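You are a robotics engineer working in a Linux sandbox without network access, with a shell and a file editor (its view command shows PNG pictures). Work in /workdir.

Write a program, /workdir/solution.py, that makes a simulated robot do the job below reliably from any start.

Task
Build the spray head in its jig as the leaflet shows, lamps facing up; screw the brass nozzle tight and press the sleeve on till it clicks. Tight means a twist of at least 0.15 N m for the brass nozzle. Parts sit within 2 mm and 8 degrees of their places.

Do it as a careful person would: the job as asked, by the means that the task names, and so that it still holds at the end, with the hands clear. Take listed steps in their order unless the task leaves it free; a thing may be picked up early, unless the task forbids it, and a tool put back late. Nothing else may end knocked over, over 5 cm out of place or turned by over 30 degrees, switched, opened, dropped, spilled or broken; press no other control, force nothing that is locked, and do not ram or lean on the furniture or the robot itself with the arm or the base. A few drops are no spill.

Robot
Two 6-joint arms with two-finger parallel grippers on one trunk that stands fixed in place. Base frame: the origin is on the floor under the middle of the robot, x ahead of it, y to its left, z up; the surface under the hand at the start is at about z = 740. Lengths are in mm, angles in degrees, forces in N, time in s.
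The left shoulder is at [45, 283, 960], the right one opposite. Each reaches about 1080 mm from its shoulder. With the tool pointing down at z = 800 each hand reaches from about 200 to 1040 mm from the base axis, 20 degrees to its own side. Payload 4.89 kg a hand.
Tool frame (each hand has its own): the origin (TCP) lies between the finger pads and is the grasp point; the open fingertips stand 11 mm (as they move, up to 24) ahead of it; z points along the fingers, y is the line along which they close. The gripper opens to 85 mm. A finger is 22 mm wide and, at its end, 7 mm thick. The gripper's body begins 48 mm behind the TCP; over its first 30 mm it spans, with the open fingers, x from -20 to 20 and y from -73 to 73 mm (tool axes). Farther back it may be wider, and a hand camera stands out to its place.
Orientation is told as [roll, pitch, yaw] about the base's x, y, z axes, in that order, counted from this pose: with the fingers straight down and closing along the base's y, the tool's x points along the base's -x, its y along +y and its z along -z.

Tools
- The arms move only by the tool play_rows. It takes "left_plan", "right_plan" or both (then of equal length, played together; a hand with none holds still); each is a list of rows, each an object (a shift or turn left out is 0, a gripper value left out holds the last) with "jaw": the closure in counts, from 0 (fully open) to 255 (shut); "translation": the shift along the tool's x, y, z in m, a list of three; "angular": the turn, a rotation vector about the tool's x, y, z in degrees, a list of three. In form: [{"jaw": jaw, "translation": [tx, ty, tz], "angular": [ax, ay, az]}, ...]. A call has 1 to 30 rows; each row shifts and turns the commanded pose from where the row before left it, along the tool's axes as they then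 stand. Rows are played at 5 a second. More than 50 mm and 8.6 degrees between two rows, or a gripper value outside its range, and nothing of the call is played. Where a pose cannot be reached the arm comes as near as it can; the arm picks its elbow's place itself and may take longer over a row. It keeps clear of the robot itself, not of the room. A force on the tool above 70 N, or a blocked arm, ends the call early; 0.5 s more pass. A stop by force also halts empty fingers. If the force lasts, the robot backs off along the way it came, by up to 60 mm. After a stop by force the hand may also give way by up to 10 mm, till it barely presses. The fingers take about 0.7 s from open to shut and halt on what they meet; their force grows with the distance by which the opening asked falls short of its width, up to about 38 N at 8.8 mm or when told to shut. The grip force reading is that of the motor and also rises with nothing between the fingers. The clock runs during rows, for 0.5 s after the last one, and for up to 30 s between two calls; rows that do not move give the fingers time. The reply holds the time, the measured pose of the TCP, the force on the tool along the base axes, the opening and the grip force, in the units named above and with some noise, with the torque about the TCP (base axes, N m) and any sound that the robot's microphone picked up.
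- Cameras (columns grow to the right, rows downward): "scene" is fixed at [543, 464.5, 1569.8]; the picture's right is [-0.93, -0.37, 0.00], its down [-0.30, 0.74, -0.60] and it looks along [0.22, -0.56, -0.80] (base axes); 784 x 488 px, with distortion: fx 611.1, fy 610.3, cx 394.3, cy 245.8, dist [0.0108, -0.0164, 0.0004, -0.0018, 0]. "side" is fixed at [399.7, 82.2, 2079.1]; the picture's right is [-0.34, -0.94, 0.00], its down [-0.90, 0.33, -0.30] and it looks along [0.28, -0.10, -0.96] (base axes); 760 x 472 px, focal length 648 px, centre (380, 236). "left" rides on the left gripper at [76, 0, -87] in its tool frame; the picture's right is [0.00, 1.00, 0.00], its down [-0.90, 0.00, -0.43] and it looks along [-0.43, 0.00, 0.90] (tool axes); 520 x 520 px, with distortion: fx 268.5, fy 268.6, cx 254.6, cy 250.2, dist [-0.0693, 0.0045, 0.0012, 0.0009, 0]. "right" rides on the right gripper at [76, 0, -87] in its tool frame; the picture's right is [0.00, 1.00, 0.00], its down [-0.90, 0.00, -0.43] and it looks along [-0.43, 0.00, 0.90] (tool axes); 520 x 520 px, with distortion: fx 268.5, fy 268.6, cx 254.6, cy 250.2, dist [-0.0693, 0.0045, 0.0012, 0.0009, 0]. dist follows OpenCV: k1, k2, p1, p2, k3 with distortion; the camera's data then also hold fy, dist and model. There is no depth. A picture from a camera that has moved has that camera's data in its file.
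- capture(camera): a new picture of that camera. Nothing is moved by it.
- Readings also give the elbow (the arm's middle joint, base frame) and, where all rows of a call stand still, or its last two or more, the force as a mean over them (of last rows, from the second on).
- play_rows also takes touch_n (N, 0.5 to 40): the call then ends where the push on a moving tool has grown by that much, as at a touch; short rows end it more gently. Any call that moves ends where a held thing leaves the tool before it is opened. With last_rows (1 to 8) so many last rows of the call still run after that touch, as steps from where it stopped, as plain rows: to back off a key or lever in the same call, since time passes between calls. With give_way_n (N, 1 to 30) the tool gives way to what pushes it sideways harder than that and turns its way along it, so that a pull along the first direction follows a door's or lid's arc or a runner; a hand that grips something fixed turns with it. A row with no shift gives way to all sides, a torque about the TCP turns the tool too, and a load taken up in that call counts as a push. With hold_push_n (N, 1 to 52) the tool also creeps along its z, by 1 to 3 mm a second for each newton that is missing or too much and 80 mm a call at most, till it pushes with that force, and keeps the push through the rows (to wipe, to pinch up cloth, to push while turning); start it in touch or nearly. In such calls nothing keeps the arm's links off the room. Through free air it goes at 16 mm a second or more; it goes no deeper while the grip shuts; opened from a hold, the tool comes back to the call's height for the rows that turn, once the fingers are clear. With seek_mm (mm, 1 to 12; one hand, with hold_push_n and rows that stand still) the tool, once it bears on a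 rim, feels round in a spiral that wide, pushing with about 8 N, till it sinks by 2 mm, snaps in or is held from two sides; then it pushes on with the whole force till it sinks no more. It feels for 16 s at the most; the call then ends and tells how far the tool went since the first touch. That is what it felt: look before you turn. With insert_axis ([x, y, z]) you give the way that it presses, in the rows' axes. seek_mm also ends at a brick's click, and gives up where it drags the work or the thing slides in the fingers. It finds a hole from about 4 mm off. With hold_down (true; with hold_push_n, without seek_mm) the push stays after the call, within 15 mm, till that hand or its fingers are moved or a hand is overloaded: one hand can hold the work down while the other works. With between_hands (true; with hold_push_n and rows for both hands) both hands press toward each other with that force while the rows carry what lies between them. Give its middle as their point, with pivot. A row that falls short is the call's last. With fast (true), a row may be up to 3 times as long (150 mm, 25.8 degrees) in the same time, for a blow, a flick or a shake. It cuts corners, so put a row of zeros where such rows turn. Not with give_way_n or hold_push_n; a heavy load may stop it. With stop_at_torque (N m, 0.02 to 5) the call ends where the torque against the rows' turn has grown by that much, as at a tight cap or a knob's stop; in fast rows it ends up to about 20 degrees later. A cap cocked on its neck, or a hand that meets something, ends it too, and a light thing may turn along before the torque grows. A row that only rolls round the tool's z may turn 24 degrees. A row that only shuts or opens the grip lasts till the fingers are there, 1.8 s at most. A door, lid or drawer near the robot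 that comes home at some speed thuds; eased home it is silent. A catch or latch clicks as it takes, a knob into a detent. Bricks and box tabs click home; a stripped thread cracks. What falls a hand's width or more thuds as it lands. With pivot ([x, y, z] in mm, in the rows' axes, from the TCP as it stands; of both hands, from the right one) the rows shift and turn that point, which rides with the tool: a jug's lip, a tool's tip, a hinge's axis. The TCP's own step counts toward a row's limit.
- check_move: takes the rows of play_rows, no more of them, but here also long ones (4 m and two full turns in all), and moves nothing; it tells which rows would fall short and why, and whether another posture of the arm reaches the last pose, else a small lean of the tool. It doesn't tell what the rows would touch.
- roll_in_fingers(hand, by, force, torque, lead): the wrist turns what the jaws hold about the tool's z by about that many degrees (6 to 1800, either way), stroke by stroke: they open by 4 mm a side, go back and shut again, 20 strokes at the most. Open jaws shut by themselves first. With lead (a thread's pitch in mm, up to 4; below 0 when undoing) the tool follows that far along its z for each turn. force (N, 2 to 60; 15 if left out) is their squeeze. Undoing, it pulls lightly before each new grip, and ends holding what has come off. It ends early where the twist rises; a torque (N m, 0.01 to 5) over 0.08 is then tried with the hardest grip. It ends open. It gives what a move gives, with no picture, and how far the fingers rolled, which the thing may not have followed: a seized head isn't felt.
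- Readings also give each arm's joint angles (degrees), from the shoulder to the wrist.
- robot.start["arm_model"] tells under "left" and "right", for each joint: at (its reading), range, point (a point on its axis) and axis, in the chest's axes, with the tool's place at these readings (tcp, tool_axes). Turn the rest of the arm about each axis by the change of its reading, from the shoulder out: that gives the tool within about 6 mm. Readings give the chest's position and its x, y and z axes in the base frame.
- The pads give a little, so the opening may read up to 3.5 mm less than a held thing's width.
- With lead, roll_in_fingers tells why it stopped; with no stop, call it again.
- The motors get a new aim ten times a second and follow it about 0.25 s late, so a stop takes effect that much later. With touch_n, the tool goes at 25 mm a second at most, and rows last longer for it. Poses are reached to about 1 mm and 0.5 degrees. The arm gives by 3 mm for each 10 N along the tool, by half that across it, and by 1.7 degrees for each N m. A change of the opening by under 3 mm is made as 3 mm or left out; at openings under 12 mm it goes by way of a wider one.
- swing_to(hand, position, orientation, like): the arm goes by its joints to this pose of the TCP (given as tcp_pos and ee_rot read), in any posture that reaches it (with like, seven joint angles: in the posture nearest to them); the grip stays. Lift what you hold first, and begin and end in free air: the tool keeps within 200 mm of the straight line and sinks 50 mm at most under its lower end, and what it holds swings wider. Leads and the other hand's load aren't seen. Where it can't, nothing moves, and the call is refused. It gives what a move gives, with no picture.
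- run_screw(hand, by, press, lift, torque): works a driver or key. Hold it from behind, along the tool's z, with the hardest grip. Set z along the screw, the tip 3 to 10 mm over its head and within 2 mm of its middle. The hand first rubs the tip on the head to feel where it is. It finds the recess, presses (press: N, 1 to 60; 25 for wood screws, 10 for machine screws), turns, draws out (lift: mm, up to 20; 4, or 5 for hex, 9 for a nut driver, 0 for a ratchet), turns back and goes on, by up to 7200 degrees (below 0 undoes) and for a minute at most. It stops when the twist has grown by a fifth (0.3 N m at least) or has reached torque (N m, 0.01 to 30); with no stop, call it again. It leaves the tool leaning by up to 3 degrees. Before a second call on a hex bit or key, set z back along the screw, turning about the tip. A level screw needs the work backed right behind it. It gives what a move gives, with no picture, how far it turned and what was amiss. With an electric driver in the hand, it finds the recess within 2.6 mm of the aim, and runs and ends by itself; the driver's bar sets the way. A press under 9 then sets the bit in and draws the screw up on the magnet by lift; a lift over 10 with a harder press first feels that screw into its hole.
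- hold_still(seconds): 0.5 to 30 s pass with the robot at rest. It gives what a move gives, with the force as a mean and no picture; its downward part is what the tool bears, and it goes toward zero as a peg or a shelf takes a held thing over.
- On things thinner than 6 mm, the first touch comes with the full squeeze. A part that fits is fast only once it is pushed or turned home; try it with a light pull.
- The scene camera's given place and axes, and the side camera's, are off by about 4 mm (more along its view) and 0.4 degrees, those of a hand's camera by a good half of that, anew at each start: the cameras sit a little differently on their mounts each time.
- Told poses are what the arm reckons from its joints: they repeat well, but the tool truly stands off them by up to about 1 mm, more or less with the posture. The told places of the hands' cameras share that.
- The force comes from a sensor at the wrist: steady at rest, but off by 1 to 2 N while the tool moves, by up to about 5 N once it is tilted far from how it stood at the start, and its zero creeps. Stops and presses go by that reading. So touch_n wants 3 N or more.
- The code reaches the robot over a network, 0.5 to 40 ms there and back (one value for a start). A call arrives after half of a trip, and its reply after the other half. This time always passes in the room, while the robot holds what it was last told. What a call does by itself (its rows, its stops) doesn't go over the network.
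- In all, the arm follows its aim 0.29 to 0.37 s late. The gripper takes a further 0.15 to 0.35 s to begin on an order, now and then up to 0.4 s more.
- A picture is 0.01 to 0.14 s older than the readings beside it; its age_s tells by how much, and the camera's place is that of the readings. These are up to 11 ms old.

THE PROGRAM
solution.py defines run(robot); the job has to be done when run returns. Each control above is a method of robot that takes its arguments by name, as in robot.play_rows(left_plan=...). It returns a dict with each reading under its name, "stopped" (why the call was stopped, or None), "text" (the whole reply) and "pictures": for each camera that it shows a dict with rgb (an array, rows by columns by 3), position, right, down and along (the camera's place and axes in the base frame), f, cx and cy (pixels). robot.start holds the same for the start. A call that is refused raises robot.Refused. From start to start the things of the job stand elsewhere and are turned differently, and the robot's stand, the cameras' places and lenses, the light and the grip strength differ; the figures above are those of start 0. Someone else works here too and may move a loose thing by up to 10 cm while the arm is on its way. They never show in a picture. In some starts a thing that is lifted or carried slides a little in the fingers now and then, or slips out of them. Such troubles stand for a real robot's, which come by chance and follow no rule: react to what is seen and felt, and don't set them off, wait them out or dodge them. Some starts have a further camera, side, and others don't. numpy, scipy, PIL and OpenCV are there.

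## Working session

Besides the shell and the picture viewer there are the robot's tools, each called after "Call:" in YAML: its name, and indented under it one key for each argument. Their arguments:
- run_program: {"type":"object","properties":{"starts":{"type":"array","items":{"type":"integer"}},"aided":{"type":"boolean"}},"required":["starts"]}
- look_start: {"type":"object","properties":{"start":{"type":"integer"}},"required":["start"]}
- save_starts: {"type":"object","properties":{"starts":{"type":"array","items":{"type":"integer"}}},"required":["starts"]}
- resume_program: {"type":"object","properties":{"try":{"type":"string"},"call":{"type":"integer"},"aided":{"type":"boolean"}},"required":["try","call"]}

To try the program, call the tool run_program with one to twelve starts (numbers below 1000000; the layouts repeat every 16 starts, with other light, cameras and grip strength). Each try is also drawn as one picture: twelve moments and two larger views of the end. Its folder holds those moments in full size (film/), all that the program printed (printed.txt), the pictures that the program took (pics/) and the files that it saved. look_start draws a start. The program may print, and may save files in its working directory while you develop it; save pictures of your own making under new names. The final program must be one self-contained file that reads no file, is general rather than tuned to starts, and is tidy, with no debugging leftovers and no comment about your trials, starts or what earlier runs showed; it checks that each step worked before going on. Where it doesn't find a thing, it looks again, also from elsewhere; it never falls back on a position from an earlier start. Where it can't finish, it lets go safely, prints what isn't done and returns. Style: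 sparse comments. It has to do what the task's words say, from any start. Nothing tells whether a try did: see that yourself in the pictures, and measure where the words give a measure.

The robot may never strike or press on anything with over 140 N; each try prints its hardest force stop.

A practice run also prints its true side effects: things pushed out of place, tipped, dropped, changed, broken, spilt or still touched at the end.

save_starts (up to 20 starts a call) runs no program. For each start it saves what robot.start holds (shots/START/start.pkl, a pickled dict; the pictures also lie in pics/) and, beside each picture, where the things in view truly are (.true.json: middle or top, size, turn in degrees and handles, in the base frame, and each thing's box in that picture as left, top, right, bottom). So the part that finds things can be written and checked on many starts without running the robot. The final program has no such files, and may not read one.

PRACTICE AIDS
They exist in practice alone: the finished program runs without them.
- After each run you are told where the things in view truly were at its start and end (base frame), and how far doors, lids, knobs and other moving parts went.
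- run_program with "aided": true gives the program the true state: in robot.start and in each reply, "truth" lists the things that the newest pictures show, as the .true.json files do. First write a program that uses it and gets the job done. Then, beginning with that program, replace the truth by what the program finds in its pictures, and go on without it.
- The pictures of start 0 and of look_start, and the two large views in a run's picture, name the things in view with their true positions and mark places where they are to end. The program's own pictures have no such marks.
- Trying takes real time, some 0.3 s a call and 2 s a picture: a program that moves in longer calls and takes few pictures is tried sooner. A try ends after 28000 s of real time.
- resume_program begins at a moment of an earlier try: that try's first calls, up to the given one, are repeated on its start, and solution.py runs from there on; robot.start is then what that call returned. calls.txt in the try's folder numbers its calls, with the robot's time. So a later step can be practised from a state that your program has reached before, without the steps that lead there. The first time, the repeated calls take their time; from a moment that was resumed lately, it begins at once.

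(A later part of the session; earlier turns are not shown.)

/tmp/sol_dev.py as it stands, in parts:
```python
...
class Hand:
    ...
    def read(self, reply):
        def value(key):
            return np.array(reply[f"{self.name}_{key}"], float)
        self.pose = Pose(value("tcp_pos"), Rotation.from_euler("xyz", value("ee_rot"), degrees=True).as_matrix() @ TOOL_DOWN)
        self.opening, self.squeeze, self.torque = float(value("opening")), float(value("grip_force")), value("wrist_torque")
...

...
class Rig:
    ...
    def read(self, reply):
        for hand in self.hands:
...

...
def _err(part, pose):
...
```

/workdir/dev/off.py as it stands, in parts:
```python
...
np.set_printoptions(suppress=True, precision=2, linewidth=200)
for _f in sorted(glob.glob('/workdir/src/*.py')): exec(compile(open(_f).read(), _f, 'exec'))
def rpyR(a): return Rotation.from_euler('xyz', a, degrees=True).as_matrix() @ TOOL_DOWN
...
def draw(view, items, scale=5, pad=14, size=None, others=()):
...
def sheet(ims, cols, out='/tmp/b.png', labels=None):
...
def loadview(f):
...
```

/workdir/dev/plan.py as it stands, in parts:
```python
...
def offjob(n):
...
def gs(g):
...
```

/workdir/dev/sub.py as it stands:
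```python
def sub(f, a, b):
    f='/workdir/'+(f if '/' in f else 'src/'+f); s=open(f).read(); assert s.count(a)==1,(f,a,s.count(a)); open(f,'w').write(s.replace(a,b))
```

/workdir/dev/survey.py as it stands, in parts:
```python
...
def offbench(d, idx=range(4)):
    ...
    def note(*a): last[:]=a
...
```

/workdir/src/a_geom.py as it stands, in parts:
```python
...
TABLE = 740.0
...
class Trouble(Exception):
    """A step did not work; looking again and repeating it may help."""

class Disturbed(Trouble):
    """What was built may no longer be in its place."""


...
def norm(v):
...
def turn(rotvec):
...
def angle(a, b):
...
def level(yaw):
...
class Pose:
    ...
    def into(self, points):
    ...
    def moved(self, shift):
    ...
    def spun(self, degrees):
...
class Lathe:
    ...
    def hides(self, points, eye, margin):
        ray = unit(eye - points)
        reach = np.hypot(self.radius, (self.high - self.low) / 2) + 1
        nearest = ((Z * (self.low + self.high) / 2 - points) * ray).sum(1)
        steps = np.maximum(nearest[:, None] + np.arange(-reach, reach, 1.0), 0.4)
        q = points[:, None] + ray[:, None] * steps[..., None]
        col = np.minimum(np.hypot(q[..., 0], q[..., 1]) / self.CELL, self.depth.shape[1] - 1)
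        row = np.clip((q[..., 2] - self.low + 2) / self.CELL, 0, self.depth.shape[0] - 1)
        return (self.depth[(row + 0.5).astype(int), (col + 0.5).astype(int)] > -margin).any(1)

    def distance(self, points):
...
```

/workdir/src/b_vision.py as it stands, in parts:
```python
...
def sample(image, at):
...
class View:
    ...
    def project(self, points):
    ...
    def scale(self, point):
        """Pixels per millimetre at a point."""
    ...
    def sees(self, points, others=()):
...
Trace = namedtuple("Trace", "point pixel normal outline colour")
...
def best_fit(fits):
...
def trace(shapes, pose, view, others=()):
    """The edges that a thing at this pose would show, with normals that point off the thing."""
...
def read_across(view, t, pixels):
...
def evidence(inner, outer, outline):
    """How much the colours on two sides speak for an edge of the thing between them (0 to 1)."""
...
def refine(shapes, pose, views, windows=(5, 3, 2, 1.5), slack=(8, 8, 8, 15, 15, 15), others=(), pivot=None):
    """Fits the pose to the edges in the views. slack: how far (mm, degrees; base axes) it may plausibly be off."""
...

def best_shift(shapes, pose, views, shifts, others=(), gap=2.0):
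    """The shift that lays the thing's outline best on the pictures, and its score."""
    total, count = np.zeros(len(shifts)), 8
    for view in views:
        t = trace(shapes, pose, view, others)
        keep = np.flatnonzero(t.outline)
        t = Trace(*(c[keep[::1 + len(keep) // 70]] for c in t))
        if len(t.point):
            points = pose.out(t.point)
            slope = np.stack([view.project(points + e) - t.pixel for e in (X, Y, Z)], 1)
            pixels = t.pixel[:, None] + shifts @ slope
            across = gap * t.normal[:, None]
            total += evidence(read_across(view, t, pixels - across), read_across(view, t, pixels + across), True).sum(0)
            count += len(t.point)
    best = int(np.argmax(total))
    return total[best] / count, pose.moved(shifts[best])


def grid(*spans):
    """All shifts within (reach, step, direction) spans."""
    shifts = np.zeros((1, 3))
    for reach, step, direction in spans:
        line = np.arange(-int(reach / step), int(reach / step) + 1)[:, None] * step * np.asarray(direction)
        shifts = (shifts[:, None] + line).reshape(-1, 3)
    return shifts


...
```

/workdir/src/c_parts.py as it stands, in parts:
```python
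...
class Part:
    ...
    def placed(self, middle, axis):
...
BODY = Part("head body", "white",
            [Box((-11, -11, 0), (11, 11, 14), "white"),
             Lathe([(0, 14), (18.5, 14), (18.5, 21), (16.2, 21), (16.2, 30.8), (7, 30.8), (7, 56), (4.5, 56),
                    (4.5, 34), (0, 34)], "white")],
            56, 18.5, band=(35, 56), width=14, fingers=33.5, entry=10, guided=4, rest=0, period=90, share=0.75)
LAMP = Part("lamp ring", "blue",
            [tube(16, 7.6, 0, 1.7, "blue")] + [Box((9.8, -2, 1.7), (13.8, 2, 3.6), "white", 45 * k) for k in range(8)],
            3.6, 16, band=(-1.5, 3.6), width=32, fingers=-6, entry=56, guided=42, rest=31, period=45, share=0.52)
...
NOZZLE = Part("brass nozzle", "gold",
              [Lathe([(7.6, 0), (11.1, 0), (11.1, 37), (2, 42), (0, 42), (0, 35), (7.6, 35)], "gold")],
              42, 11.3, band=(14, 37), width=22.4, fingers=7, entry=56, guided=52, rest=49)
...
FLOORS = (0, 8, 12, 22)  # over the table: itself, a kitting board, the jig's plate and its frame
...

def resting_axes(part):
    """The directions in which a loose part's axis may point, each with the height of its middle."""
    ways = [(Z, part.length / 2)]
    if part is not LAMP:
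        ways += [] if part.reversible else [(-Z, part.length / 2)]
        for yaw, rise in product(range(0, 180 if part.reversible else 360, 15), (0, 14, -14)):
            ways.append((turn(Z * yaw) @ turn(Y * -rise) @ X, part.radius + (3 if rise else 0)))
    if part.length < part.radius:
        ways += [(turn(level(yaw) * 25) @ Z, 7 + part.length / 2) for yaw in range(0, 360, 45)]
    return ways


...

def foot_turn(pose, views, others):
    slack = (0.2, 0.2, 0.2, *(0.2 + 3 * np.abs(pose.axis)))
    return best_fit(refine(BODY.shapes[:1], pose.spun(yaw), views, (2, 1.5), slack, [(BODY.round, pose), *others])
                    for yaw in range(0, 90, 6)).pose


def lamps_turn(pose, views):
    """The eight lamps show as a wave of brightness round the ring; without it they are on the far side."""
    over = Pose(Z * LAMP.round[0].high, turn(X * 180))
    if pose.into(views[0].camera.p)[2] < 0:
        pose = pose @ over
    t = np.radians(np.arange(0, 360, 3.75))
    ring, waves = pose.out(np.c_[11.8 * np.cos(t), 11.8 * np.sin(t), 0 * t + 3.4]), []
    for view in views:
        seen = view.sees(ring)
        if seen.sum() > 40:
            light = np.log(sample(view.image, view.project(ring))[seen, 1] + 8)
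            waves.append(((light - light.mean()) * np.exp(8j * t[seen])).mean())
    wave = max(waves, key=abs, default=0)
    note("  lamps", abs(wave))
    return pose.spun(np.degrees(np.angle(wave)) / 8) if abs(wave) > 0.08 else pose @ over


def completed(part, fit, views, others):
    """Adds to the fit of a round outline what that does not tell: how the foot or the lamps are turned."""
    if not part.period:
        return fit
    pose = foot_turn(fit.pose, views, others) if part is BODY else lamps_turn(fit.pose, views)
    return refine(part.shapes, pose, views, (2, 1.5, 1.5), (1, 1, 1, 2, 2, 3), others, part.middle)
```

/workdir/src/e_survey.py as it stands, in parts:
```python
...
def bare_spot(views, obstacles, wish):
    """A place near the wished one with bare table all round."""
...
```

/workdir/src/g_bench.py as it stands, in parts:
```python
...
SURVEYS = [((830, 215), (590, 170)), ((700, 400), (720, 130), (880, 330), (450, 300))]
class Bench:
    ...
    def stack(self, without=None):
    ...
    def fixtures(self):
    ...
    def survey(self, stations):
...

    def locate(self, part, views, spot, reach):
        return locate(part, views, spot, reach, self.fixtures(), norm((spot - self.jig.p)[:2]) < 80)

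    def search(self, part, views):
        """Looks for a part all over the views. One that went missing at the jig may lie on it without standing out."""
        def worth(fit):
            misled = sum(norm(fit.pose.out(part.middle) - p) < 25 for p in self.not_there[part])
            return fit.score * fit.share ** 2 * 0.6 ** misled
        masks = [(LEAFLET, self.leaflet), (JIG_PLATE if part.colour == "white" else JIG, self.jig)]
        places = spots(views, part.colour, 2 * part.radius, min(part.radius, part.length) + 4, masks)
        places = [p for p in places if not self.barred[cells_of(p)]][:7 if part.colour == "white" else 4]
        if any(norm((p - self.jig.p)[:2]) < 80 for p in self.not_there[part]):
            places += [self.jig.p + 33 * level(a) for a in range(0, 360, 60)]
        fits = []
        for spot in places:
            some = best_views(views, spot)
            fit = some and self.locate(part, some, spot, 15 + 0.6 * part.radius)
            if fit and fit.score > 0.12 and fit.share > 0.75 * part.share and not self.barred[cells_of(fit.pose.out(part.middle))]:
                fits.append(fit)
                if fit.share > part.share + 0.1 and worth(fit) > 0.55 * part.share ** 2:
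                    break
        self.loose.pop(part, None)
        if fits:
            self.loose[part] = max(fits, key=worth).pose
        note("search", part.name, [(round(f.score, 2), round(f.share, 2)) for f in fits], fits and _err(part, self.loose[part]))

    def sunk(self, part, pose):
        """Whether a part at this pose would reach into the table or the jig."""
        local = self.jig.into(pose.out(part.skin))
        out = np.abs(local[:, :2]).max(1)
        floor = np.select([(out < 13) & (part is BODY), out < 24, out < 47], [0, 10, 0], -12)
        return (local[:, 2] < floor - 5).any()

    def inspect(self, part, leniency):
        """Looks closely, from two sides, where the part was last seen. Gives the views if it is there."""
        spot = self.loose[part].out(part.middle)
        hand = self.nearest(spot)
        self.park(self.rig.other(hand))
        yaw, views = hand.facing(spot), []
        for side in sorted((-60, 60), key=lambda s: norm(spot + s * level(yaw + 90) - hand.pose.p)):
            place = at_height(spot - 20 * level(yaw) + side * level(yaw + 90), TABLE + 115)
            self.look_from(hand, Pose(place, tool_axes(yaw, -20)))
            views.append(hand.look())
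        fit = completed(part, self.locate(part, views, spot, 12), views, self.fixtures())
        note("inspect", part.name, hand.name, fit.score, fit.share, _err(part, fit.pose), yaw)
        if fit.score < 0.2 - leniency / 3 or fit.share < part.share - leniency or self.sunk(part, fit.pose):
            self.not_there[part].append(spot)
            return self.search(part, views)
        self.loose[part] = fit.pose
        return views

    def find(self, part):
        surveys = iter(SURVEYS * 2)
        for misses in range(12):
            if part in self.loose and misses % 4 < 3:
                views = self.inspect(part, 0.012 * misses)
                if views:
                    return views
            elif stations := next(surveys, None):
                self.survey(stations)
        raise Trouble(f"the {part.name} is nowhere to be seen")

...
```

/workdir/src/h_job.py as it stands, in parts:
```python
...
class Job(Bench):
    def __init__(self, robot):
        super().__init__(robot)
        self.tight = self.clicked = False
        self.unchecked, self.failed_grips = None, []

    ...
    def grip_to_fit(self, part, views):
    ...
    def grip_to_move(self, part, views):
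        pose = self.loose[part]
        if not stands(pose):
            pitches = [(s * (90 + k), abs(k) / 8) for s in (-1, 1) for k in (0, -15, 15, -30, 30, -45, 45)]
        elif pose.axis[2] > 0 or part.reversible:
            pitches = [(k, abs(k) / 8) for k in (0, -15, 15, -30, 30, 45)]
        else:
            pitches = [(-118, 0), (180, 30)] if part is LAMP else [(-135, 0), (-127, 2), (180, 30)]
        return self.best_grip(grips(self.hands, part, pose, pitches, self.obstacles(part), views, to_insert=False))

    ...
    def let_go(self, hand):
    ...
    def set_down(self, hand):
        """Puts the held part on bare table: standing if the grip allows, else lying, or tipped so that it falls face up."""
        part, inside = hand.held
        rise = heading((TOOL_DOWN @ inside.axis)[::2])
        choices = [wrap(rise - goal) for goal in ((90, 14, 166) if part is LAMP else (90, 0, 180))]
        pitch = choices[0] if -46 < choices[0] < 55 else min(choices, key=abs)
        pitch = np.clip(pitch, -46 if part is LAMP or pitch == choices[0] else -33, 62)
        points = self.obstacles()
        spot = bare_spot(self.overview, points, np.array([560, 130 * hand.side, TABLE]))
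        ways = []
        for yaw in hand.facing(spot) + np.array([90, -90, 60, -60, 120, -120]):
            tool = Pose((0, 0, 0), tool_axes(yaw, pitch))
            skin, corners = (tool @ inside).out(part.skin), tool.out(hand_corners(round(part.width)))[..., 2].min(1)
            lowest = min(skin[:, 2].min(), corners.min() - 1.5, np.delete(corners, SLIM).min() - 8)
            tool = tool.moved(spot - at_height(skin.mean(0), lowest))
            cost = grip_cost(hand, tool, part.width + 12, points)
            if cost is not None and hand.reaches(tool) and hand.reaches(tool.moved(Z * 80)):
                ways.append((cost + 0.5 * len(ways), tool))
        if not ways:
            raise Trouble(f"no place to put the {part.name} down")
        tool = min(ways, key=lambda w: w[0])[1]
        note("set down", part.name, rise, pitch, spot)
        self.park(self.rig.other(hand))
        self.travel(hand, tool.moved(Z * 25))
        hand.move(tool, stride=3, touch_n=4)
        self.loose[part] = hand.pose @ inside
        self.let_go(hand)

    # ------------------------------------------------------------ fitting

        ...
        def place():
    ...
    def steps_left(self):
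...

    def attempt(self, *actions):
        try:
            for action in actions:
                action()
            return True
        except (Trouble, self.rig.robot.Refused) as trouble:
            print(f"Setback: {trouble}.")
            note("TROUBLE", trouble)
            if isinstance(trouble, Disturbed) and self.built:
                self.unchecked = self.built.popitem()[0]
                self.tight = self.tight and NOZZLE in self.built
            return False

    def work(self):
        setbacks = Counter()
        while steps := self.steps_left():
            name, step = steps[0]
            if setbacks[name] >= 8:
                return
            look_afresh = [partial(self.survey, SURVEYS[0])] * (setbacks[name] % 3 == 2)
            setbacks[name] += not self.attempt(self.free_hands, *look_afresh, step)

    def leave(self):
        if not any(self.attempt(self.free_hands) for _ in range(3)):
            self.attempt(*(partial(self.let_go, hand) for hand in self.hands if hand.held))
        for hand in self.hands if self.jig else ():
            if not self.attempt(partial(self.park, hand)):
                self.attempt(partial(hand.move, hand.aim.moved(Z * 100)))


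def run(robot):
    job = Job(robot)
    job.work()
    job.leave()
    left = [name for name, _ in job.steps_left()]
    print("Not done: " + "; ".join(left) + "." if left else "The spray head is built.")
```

View /tmp/b.png

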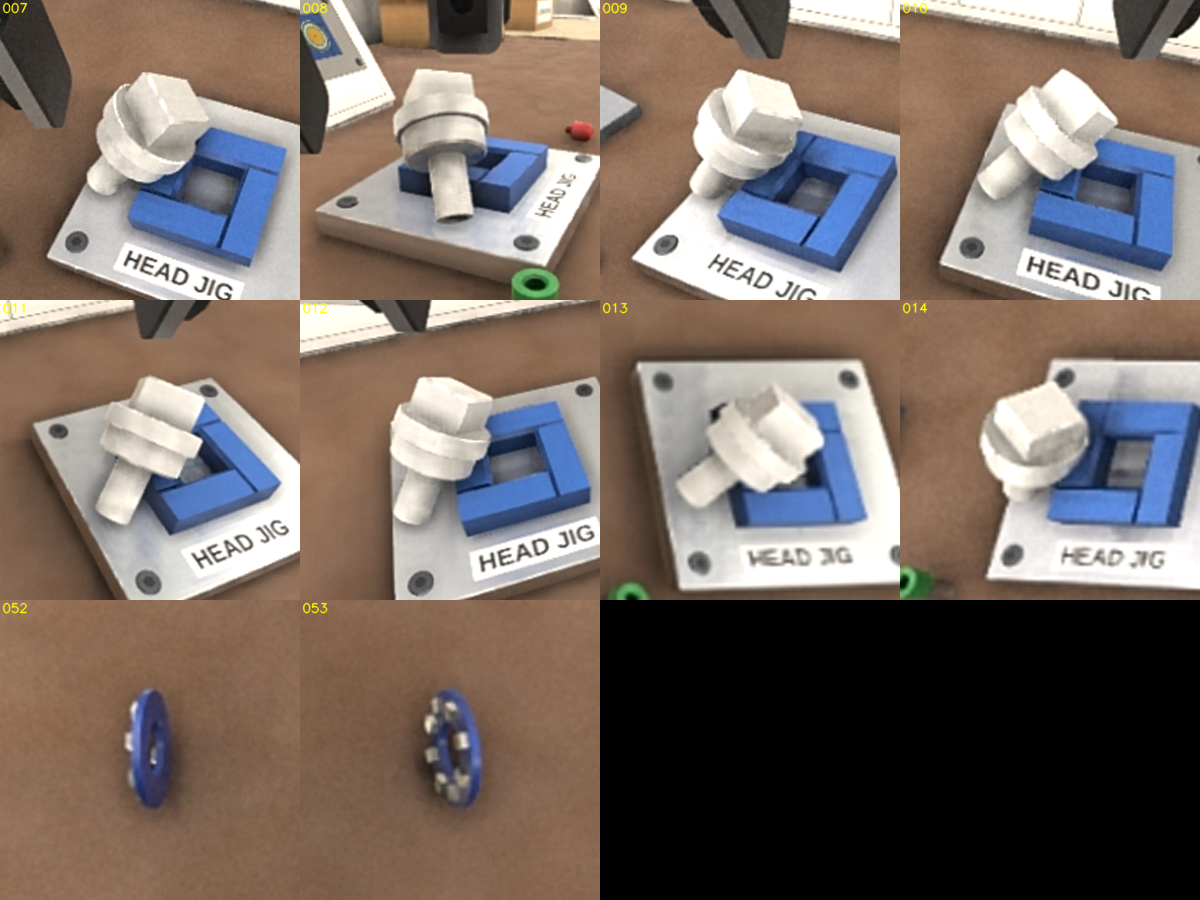

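```bash
cd /workdir && cat > /tmp/e.py <<'E'
exec(open('/workdir/dev/sub.py').read())
def between(f,a,b):
    s=open('/workdir/src/'+f).read(); return s[s.index(a):s.index(b)]
sub('a_geom.py','''        q = points[:, None] + ray[:, None] * steps[..., None]
        col = np.minimum(np.hypot(q[..., 0], q[..., 1]) / self.CELL, self.depth.shape[1] - 1)
        row = np.clip((q[..., 2] - self.low + 2) / self.CELL, 0, self.depth.shape[0] - 1)
        return (self.depth[(row + 0.5).astype(int), (col + 0.5).astype(int)] > -margin).any(1)
''','''        return (self.depth_at(points[:, None] + ray[:, None] * steps[..., None]) > -margin).any(1)

    def depth_at(self, points):
        col = np.minimum(np.hypot(points[..., 0], points[..., 1]) / self.CELL, self.depth.shape[1] - 1)
        row = np.clip((points[..., 2] - self.low + 2) / self.CELL, 0, self.depth.shape[0] - 1)
        return self.depth[(row + 0.5).astype(int), (col + 0.5).astype(int)]
''')
sub('a_geom.py','''class Disturbed(Trouble):''','''class Missing(Trouble):
    """A part was not found, though it was looked for all over the table."""


class Disturbed(Trouble):''')
sub('c_parts.py',between('c_parts.py','def resting_axes','def foot_turn'),'''def resting_axes(part, propped):
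    """The directions in which a loose part's axis may point; propped: also steeply, as against an edge."""
    rises = ((65, 0) if part.length < part.radius else (0, 14, -14)) + (32, -32, 50, -50) * propped
    axes = [Z, -Z] + [turn(Z * yaw) @ turn(Y * -rise) @ X for rise in rises for yaw in range(0, 360, 30 if abs(rise) > 20 else 15)]
    return [a for a in axes if not (part.reversible or part is LAMP) or a @ (Z + 0.01 * level(7)) > 0]


def locate(part, views, near, reach, others, floors, propped, possible):
    """The best fit, if any is possible, of a loose part that lies within reach of a point."""
    step = max(1.6 / np.mean([v.scale(near) for v in views]), reach / 9)
    gap = max(2.0, 0.8 * step * views[0].scale(near))
    shifts, tries, picked = grid((reach, step, X), (reach, step, Y)), [], []
    for axis in resting_axes(part, propped):
        pose = part.placed(near, axis)
        pose = pose.moved(Z * (TABLE - pose.out(part.skin)[:, 2].min()))
        tries += best_shifts(part.round, pose, views, np.array([shifts + Z * f for f in floors]), others, gap)
    for _, pose in sorted(tries, key=lambda t: -t[0]):
        if len(picked) < 5 + 2 * propped and all(angle(pose.axis, p.axis) > 22 for p in picked) and possible(pose):
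            picked.append(pose)
    fits = [refine(part.round, pose, views, (6, 4, 3, 2, 1.5), others=others, pivot=part.middle) for pose in picked]
    return best_fit(fit for fit in fits if possible(fit.pose))


''')
sub('c_parts.py',between('c_parts.py','def lamps_turn','def completed'),'''def lamps_turn(pose, views):
    """The eight lamps show as a wave of brightness round the ring; without it they are on the far side."""
    over = Pose(Z * LAMP.round[0].high, turn(X * 180))
    t, seen_from = np.radians(np.arange(0, 360, 3.75)), []
    for view in views:
        facing = pose if pose.into(view.camera.p)[2] > 0 else pose @ over
        ring = facing.out(np.c_[11.8 * np.cos(t), 11.8 * np.sin(t), 0 * t + 3.4])
        seen = view.sees(ring)
        if seen.sum() > 40:
            light = np.log(sample(view.image, view.project(ring))[seen, 1] + 8)
            seen_from.append((((light - light.mean()) * np.exp(8j * t[seen])).mean(), facing))
    wave, facing = max(seen_from, key=lambda s: abs(s[0]), default=(1, pose))
    note("  lamps", abs(wave))
    return facing.spun(np.degrees(np.angle(wave)) / 8) if abs(wave) > 0.08 else facing @ over


''')
sub('b_vision.py',between('b_vision.py','def best_shift','def grid'),'''def best_shifts(shapes, pose, views, groups, others=(), gap=2.0):
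    """For each group of shifts: the score and pose with the one that lays the thing's outline best on the pictures."""
    shifts = groups.reshape(-1, 3)
    total, count = np.zeros(len(shifts)), 8
    for view in views:
        t = trace(shapes, pose, view, others)
        keep = np.flatnonzero(t.outline)
        t = Trace(*(c[keep[::1 + len(keep) // 70]] for c in t))
        if len(t.point):
            points = pose.out(t.point)
            slope = np.stack([view.project(points + e) - t.pixel for e in (X, Y, Z)], 1)
            pixels = t.pixel[:, None] + shifts @ slope
            across = gap * t.normal[:, None]
            total += evidence(read_across(view, t, pixels - across), read_across(view, t, pixels + across), True).sum(0)
            count += len(t.point)
    scores = total.reshape(len(groups), -1) / count
    return [(score.max(), pose.moved(group[score.argmax()])) for score, group in zip(scores, groups)]


def best_shift(shapes, pose, views, shifts, others=()):
    return best_shifts(shapes, pose, views, shifts[None], others)[0]


''')
sub('g_bench.py',between('g_bench.py','    def locate','    def search'),'''    def possible(self, part, pose, give):
        """Whether a loose part could be at this pose without reaching into the table, the jig or the work."""
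        skin = pose.out(part.skin)
        local = self.jig.into(skin)
        out = np.abs(local[:, :2]).max(1)
        floor = np.select([(out < 13) & (part is BODY), out < 24, out < 47], [-5, 5, -5], -12 - give)
        inside = [s.depth_at(place.into(skin)).max() for p, place in self.built.items() for s in p.round]
        return (local[:, 2] > floor).all() and max(inside, default=0) < 3

    def locate(self, part, views, spot, reach, close):
        by_jig = norm((spot - self.jig.p)[:2]) < 80
        floors = (0, 4, 8, 12, 17, 22) if part.length < part.radius else FLOORS[:4 if by_jig else 2]
        return locate(part, views, spot, reach, self.fixtures(), floors, close or by_jig and bool(self.not_there[part]),
                      lambda pose: self.possible(part, pose, 5 if close else 25))

''')
sub('g_bench.py','''15 + 0.6 * part.radius)''','''15 + 0.6 * part.radius, False)''')
sub('g_bench.py',between('g_bench.py','    def sunk','    def inspect'),'')
sub('g_bench.py',between('g_bench.py','        fit = completed(part, self.locate(','            self.not_there[part].append'),'''        fit = self.locate(part, views, spot, 12, True)
        fit = fit and completed(part, fit, views, self.fixtures())
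        note("inspect", part.name, hand.name, fit and fit.score, fit and fit.share, fit and _err(part, fit.pose), yaw)
        if not fit or fit.score < 0.2 - leniency / 3 or fit.share < part.share - leniency:
''')
sub('g_bench.py','''        raise Trouble(f"the {part.name} is nowhere to be seen")''','''        raise Missing(f"the {part.name} is nowhere to be seen")''')
sub('h_job.py','''        self.unchecked, self.failed_grips = None, []''','''        self.unchecked, self.failed_grips, self.failed_spots = None, [], []''')
sub('h_job.py','''(90, 14, 166)''','''(90, 22, 158)''')
sub('h_job.py','''[(-118, 0), (180, 30)] if part is LAMP''','''[(-108, 0), (-118, 3), (180, 30)] if part is LAMP''')
sub('h_job.py','''bare_spot(self.overview, points, np''','''bare_spot(self.overview, np.vstack([points, *self.failed_spots]), np''')
sub('h_job.py','''        ways = []
        for yaw in hand.facing(spot)''','''        self.failed_spots.append(spot)
        ways = []
        for yaw in hand.facing(spot)''')
sub('h_job.py','''        self.loose[part] = hand.pose @ inside
        self.let_go(hand)
''','''        self.loose[part] = hand.pose @ inside
        self.failed_spots.pop()
        self.let_go(hand)
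''')
sub('h_job.py',between('h_job.py','    def attempt','def run('),'''    def attempt(self, *actions):
        """Gives the weight of the setback that ended the actions, 0 if there was none."""
        try:
            for action in actions:
                action()
            return 0
        except (Trouble, self.rig.robot.Refused) as trouble:
            print(f"Setback: {trouble}.")
            note("TROUBLE", trouble)
            if isinstance(trouble, Disturbed) and self.built:
                self.unchecked = self.built.popitem()[0]
                self.tight = self.tight and NOZZLE in self.built
            return 4 if isinstance(trouble, Missing) else 1

    def work(self):
        setbacks = Counter()
        while steps := self.steps_left():
            name, step = steps[0]
            if setbacks[name] >= 10:
                return
            look_afresh = [partial(self.survey, SURVEYS[0])] * (setbacks[name] % 3 == 2)
            setbacks[name] += self.attempt(self.free_hands, *look_afresh, step)

    def leave(self):
        if all(self.attempt(self.free_hands) for _ in range(3)):
            self.attempt(*(partial(self.let_go, hand) for hand in self.hands if hand.held))
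        for hand in self.hands if self.jig else ():
            if self.attempt(partial(self.park, hand)):
                self.attempt(partial(hand.move, hand.aim.moved(Z * 100)))


''')
E
python3 /tmp/e.py && cat dev/plan.py | head -30; cat > /tmp/t1.py <<'E'
exec(open('/workdir/dev/survey.py').read())
ims=[]
for d,part,pairs,c in (('016_start32',BODY,[(9,10),(11,12)],(839,20,775)),('016_start46',LAMP,[(52,53)],(500,132,756))):
    d='/workdir/runs/'+d; b,_=offbench(d)
    if part is LAMP: b.built[BODY]=b.jig
    for pair in pairs:
        views=[loadview(f'{d}/view{i:03d}.pkl') for i in pair]; t=time.time()
        f=b.locate(part,views,np.array(c,float),12,True); print(f.score,f.share,f.pose.axis,f.pose.out(part.middle),time.time()-t)
        f=completed(part,f,views,b.fixtures()); print('   ',f.score,f.share,f.pose.axis,f.pose.out(part.middle),views[0].truth[part.name]['centre'])
        ims+=[draw(v,[(part.shapes,f.pose)],size=260) for v in views]
        pickle.dump((f.pose.p,f.pose.R),open(f'/tmp/pose_{part.name[:4]}.pkl','wb'))
sheet(ims,6)
E
python3 /tmp/t1.py
```

```text
exec(open('/workdir/dev/off.py').read())
class FakeRobot:
    def __init__(s, n): s.start = pickle.load(open(f'/workdir/shots/{n}/start.pkl', 'rb'))
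def offjob(n):
    job = Job(FakeRobot(n)); r = glob.glob(f'/workdir/runs/00[56]_start{n}')[0]
    views = [loadview(f) for f in sorted(glob.glob(r + '/view*.pkl'))]; job.overview = views; job.truth = views[-1].truth
    c = f'/tmp/off{n}.pkl'
    if not os.path.exists(c):
        fit = find_jig(views); job.jig = Pose(at_height(fit.pose.p, 752), turn(Z * heading(fit.pose.R[:, 0]))); job.leaflet = find_leaflet(views, job.jig)
        for p in PARTS:
            t = job.truth[p.name]; m = np.array(t['centre'], float)
            f = job.locate(p, best_views(views, m) or views, m, 8)
            job.loose[p] = p.placed(m, Z) if t['tilt'] < 5 and p in (BODY, LAMP, LENS, CORE, STRAINER) else p.placed(m, f.pose.axis)
        pickle.dump([(q.p, q.R) for q in [job.jig, job.leaflet] + [job.loose[p] for p in PARTS]], open(c, 'wb'))
    q = [Pose(*a) for a in pickle.load(open(c, 'rb'))]
    job.jig, job.leaflet = q[:2]; job.barred, job.tall = find_tall_things(views, job.jig, job.leaflet); job.loose = dict(zip(PARTS, q[2:]))
    return job
def gs(g):
    if not g: return 'NONE'
    w = g.tool.p - 242 * g.tool.axis
    return '%s%.0f' % (g.hand.name[0], g.cost) + ('/t%.0f' % angle(g.tool.axis, -Z) if angle(g.tool.axis, -Z) > 6 else '') + ('/W(%.0f,%.0f)' % tuple(w[:2]) if w[0] > 850 and abs(w[1]) > 280 else '')
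if __name__ == '__main__' and len(sys.argv) > 1:
  for n in map(int, sys.argv[1:]):
    job = offjob(n); out = []; t0 = time.time()
    for p in PARTS:
        v = best_views(job.overview, job.loose[p].p); g = job.grip_to_fit(p, v); s = p.name[-4:] + ':' + gs(g)
        if not g or g.cost > 30: s += '(move ' + gs(job.grip_to_move(p, v)) + ')'
        out.append(s); del job.loose[p]; job.built[p] = Pose(job.jig.p + Z * p.rest)
    print(n, job.jig.p[:2].round(), ' '.join(out), '%.0fs' % (time.time() - t0), flush=True)
0.2582957273060029 0.676056338028169 [ 0.53  0.5  -0.68] [842.94  23.7  778.93] 5.5164430141448975
    0.19699654700112382 0.5147679324894515 [ 0.45  0.57 -0.69] [840.75  25.33 777.86] [833.0, 25.0, 777.0]
0.364130006758656 0.8989169675090253 [-0.4   0.54 -0.74] [831.56  26.04 777.51] 6.654575824737549
    0.41288920017984077 0.9376770538243626 [-0.41  0.55 -0.73] [831.52  26.1  777.34] [833.0, 25.0, 777.0]
0.3426115784102984 0.7870967741935484 [ 0.24  0.97 -0.01] [490.96 138.05 757.03] 3.1253795623779297
    0.3903483558712269 0.8533834586466166 [ 0.23  0.97 -0.  ] [491.5  138.19 756.29] [491.0, 138.0, 756.0]
```

View /tmp/b.png

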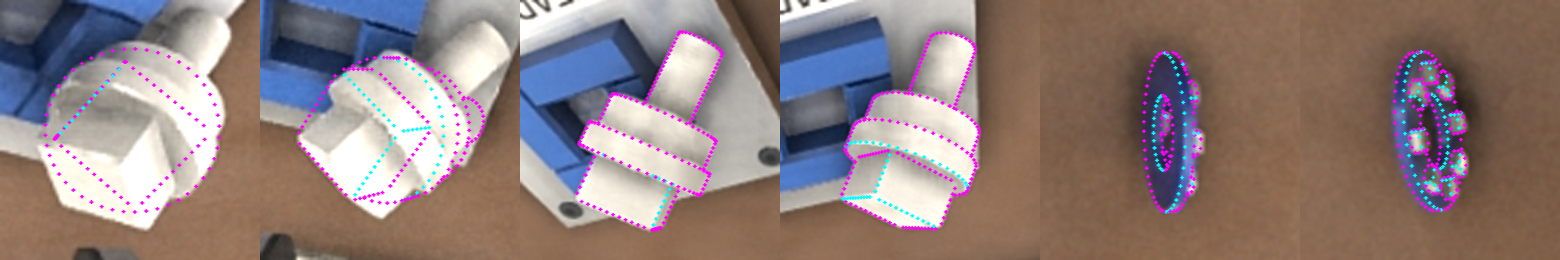

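```bash
cd /workdir && cat > /tmp/t1.py <<'E'
exec(open('/workdir/dev/plan.py').read().split("if __name__")[0])
for n,part,f in ((0,BODY,'head'),(14,LAMP,'lamp')):
    job=offjob(n); job.loose[part]=Pose(*pickle.load(open(f'/tmp/pose_{f}.pkl','rb')))
    if part is LAMP: del job.loose[BODY]; job.built[BODY]=job.jig
    t=time.time(); print(part.name, gs(job.grip_to_fit(part,[])), gs(job.grip_to_move(part,[])), time.time()-t)
E
python3 /tmp/t1.py; export OMP_NUM_THREADS=1; ls -d runs/01[23]_* | xargs -P2 -n7 python3 dev/survey.py
```

```text
Traceback (most recent call last):
  File "/tmp/t1.py", line 3, in <module>
    job=offjob(n); job.loose[part]=Pose(*pickle.load(open(f'/tmp/pose_{f}.pkl','rb')))
  File "<string>", line 12, in offjob
TypeError: Bench.locate() missing 1 required positional argument: 'close'
Traceback (most recent call last):
  File "/workdir/dev/survey.py", line 15, in <module>
    b.search(p,views)
    ~~~~~~~~^^^^^^^^^
  File "/workdir/src/g_bench.py", line 137, in search
    fit = some and self.locate(part, some, spot, 15 + 0.6 * part.radius, False)
                   ~~~~~~~~~~~^^^^^^^^^^^^^^^^^^^^^^^^^^^^^^^^^^^^^^^^^^^^^^^^^
  File "/workdir/src/g_bench.py", line 121, in locate
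    return locate(part, views, spot, reach, self.fixtures(), floors, close or by_jig and bool(self.not_there[part]),
  File "/workdir/src/c_parts.py", line 72, in locate
    for axis in resting_axes(part, propped):
                ~~~~~~~~~~~~^^^^^^^^^^^^^^^
  File "/workdir/src/c_parts.py", line 62, in resting_axes
    rises = ((65, 0) if part.length < part.radius else (0, 14, -14)) + (32, -32, 50, -50) * propped
                                                                       ~~~~~~~~~~~~~~~~~~~^~~~~~~~~
TypeError: can't multiply sequence by non-int of type 'numpy.bool'
Traceback (most recent call last):
  File "/workdir/dev/survey.py", line 15, in <module>
    b.search(p,views)
    ~~~~~~~~^^^^^^^^^
  File "/workdir/src/g_bench.py", line 137, in search
    fit = some and self.locate(part, some, spot, 15 + 0.6 * part.radius, False)
                   ~~~~~~~~~~~^^^^^^^^^^^^^^^^^^^^^^^^^^^^^^^^^^^^^^^^^^^^^^^^^
  File "/workdir/src/g_bench.py", line 121, in locate
    return locate(part, views, spot, reach, self.fixtures(), floors, close or by_jig and bool(self.not_there[part]),
  File "/workdir/src/c_parts.py", line 72, in locate
    for axis in resting_axes(part, propped):
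                ~~~~~~~~~~~~^^^^^^^^^^^^^^^
  File "/workdir/src/c_parts.py", line 62, in resting_axes
    rises = ((65, 0) if part.length < part.radius else (0, 14, -14)) + (32, -32, 50, -50) * propped
                                                                       ~~~~~~~~~~~~~~~~~~~^~~~~~~~~
TypeError: can't multiply sequence by non-int of type 'numpy.bool'
```

```bash
cd /workdir; ls; ls src dev; wc -l src/*; cat dev/build.sh
```

```text
dev
pics
runs
shots
solution.py
src
start0
dev:
build.sh
e1.py
e2.py
e3.py
e4.py
e5.py
e6.py
hook.py
inject.py
inject2.py
lib0.py
mont.py
off.py
plan.py
resume.sh
show.py
sub.py
sum.py
survey.py
tr.sh

src:
a_geom.py
b_vision.py
c_parts.py
d_hand.py
e_survey.py
f_grip.py
g_bench.py
h_job.py
  226 src/a_geom.py
  265 src/b_vision.py
  110 src/c_parts.py
  138 src/d_hand.py
  139 src/e_survey.py
  105 src/f_grip.py
  214 src/g_bench.py
  377 src/h_job.py
 1574 total
#!/bin/bash
# build.sh            -> final; build.sh dev [extra.py] -> with logging hook
cd /workdir
if [ "$1" = dev ]; then cat src/*.py $2 dev/hook.py > solution.py; else cat src/*.py | grep -v '^\s*note(' > solution.py; fi
python3 -c "import ast;ast.parse(open('solution.py').read())" && wc -l solution.py
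```

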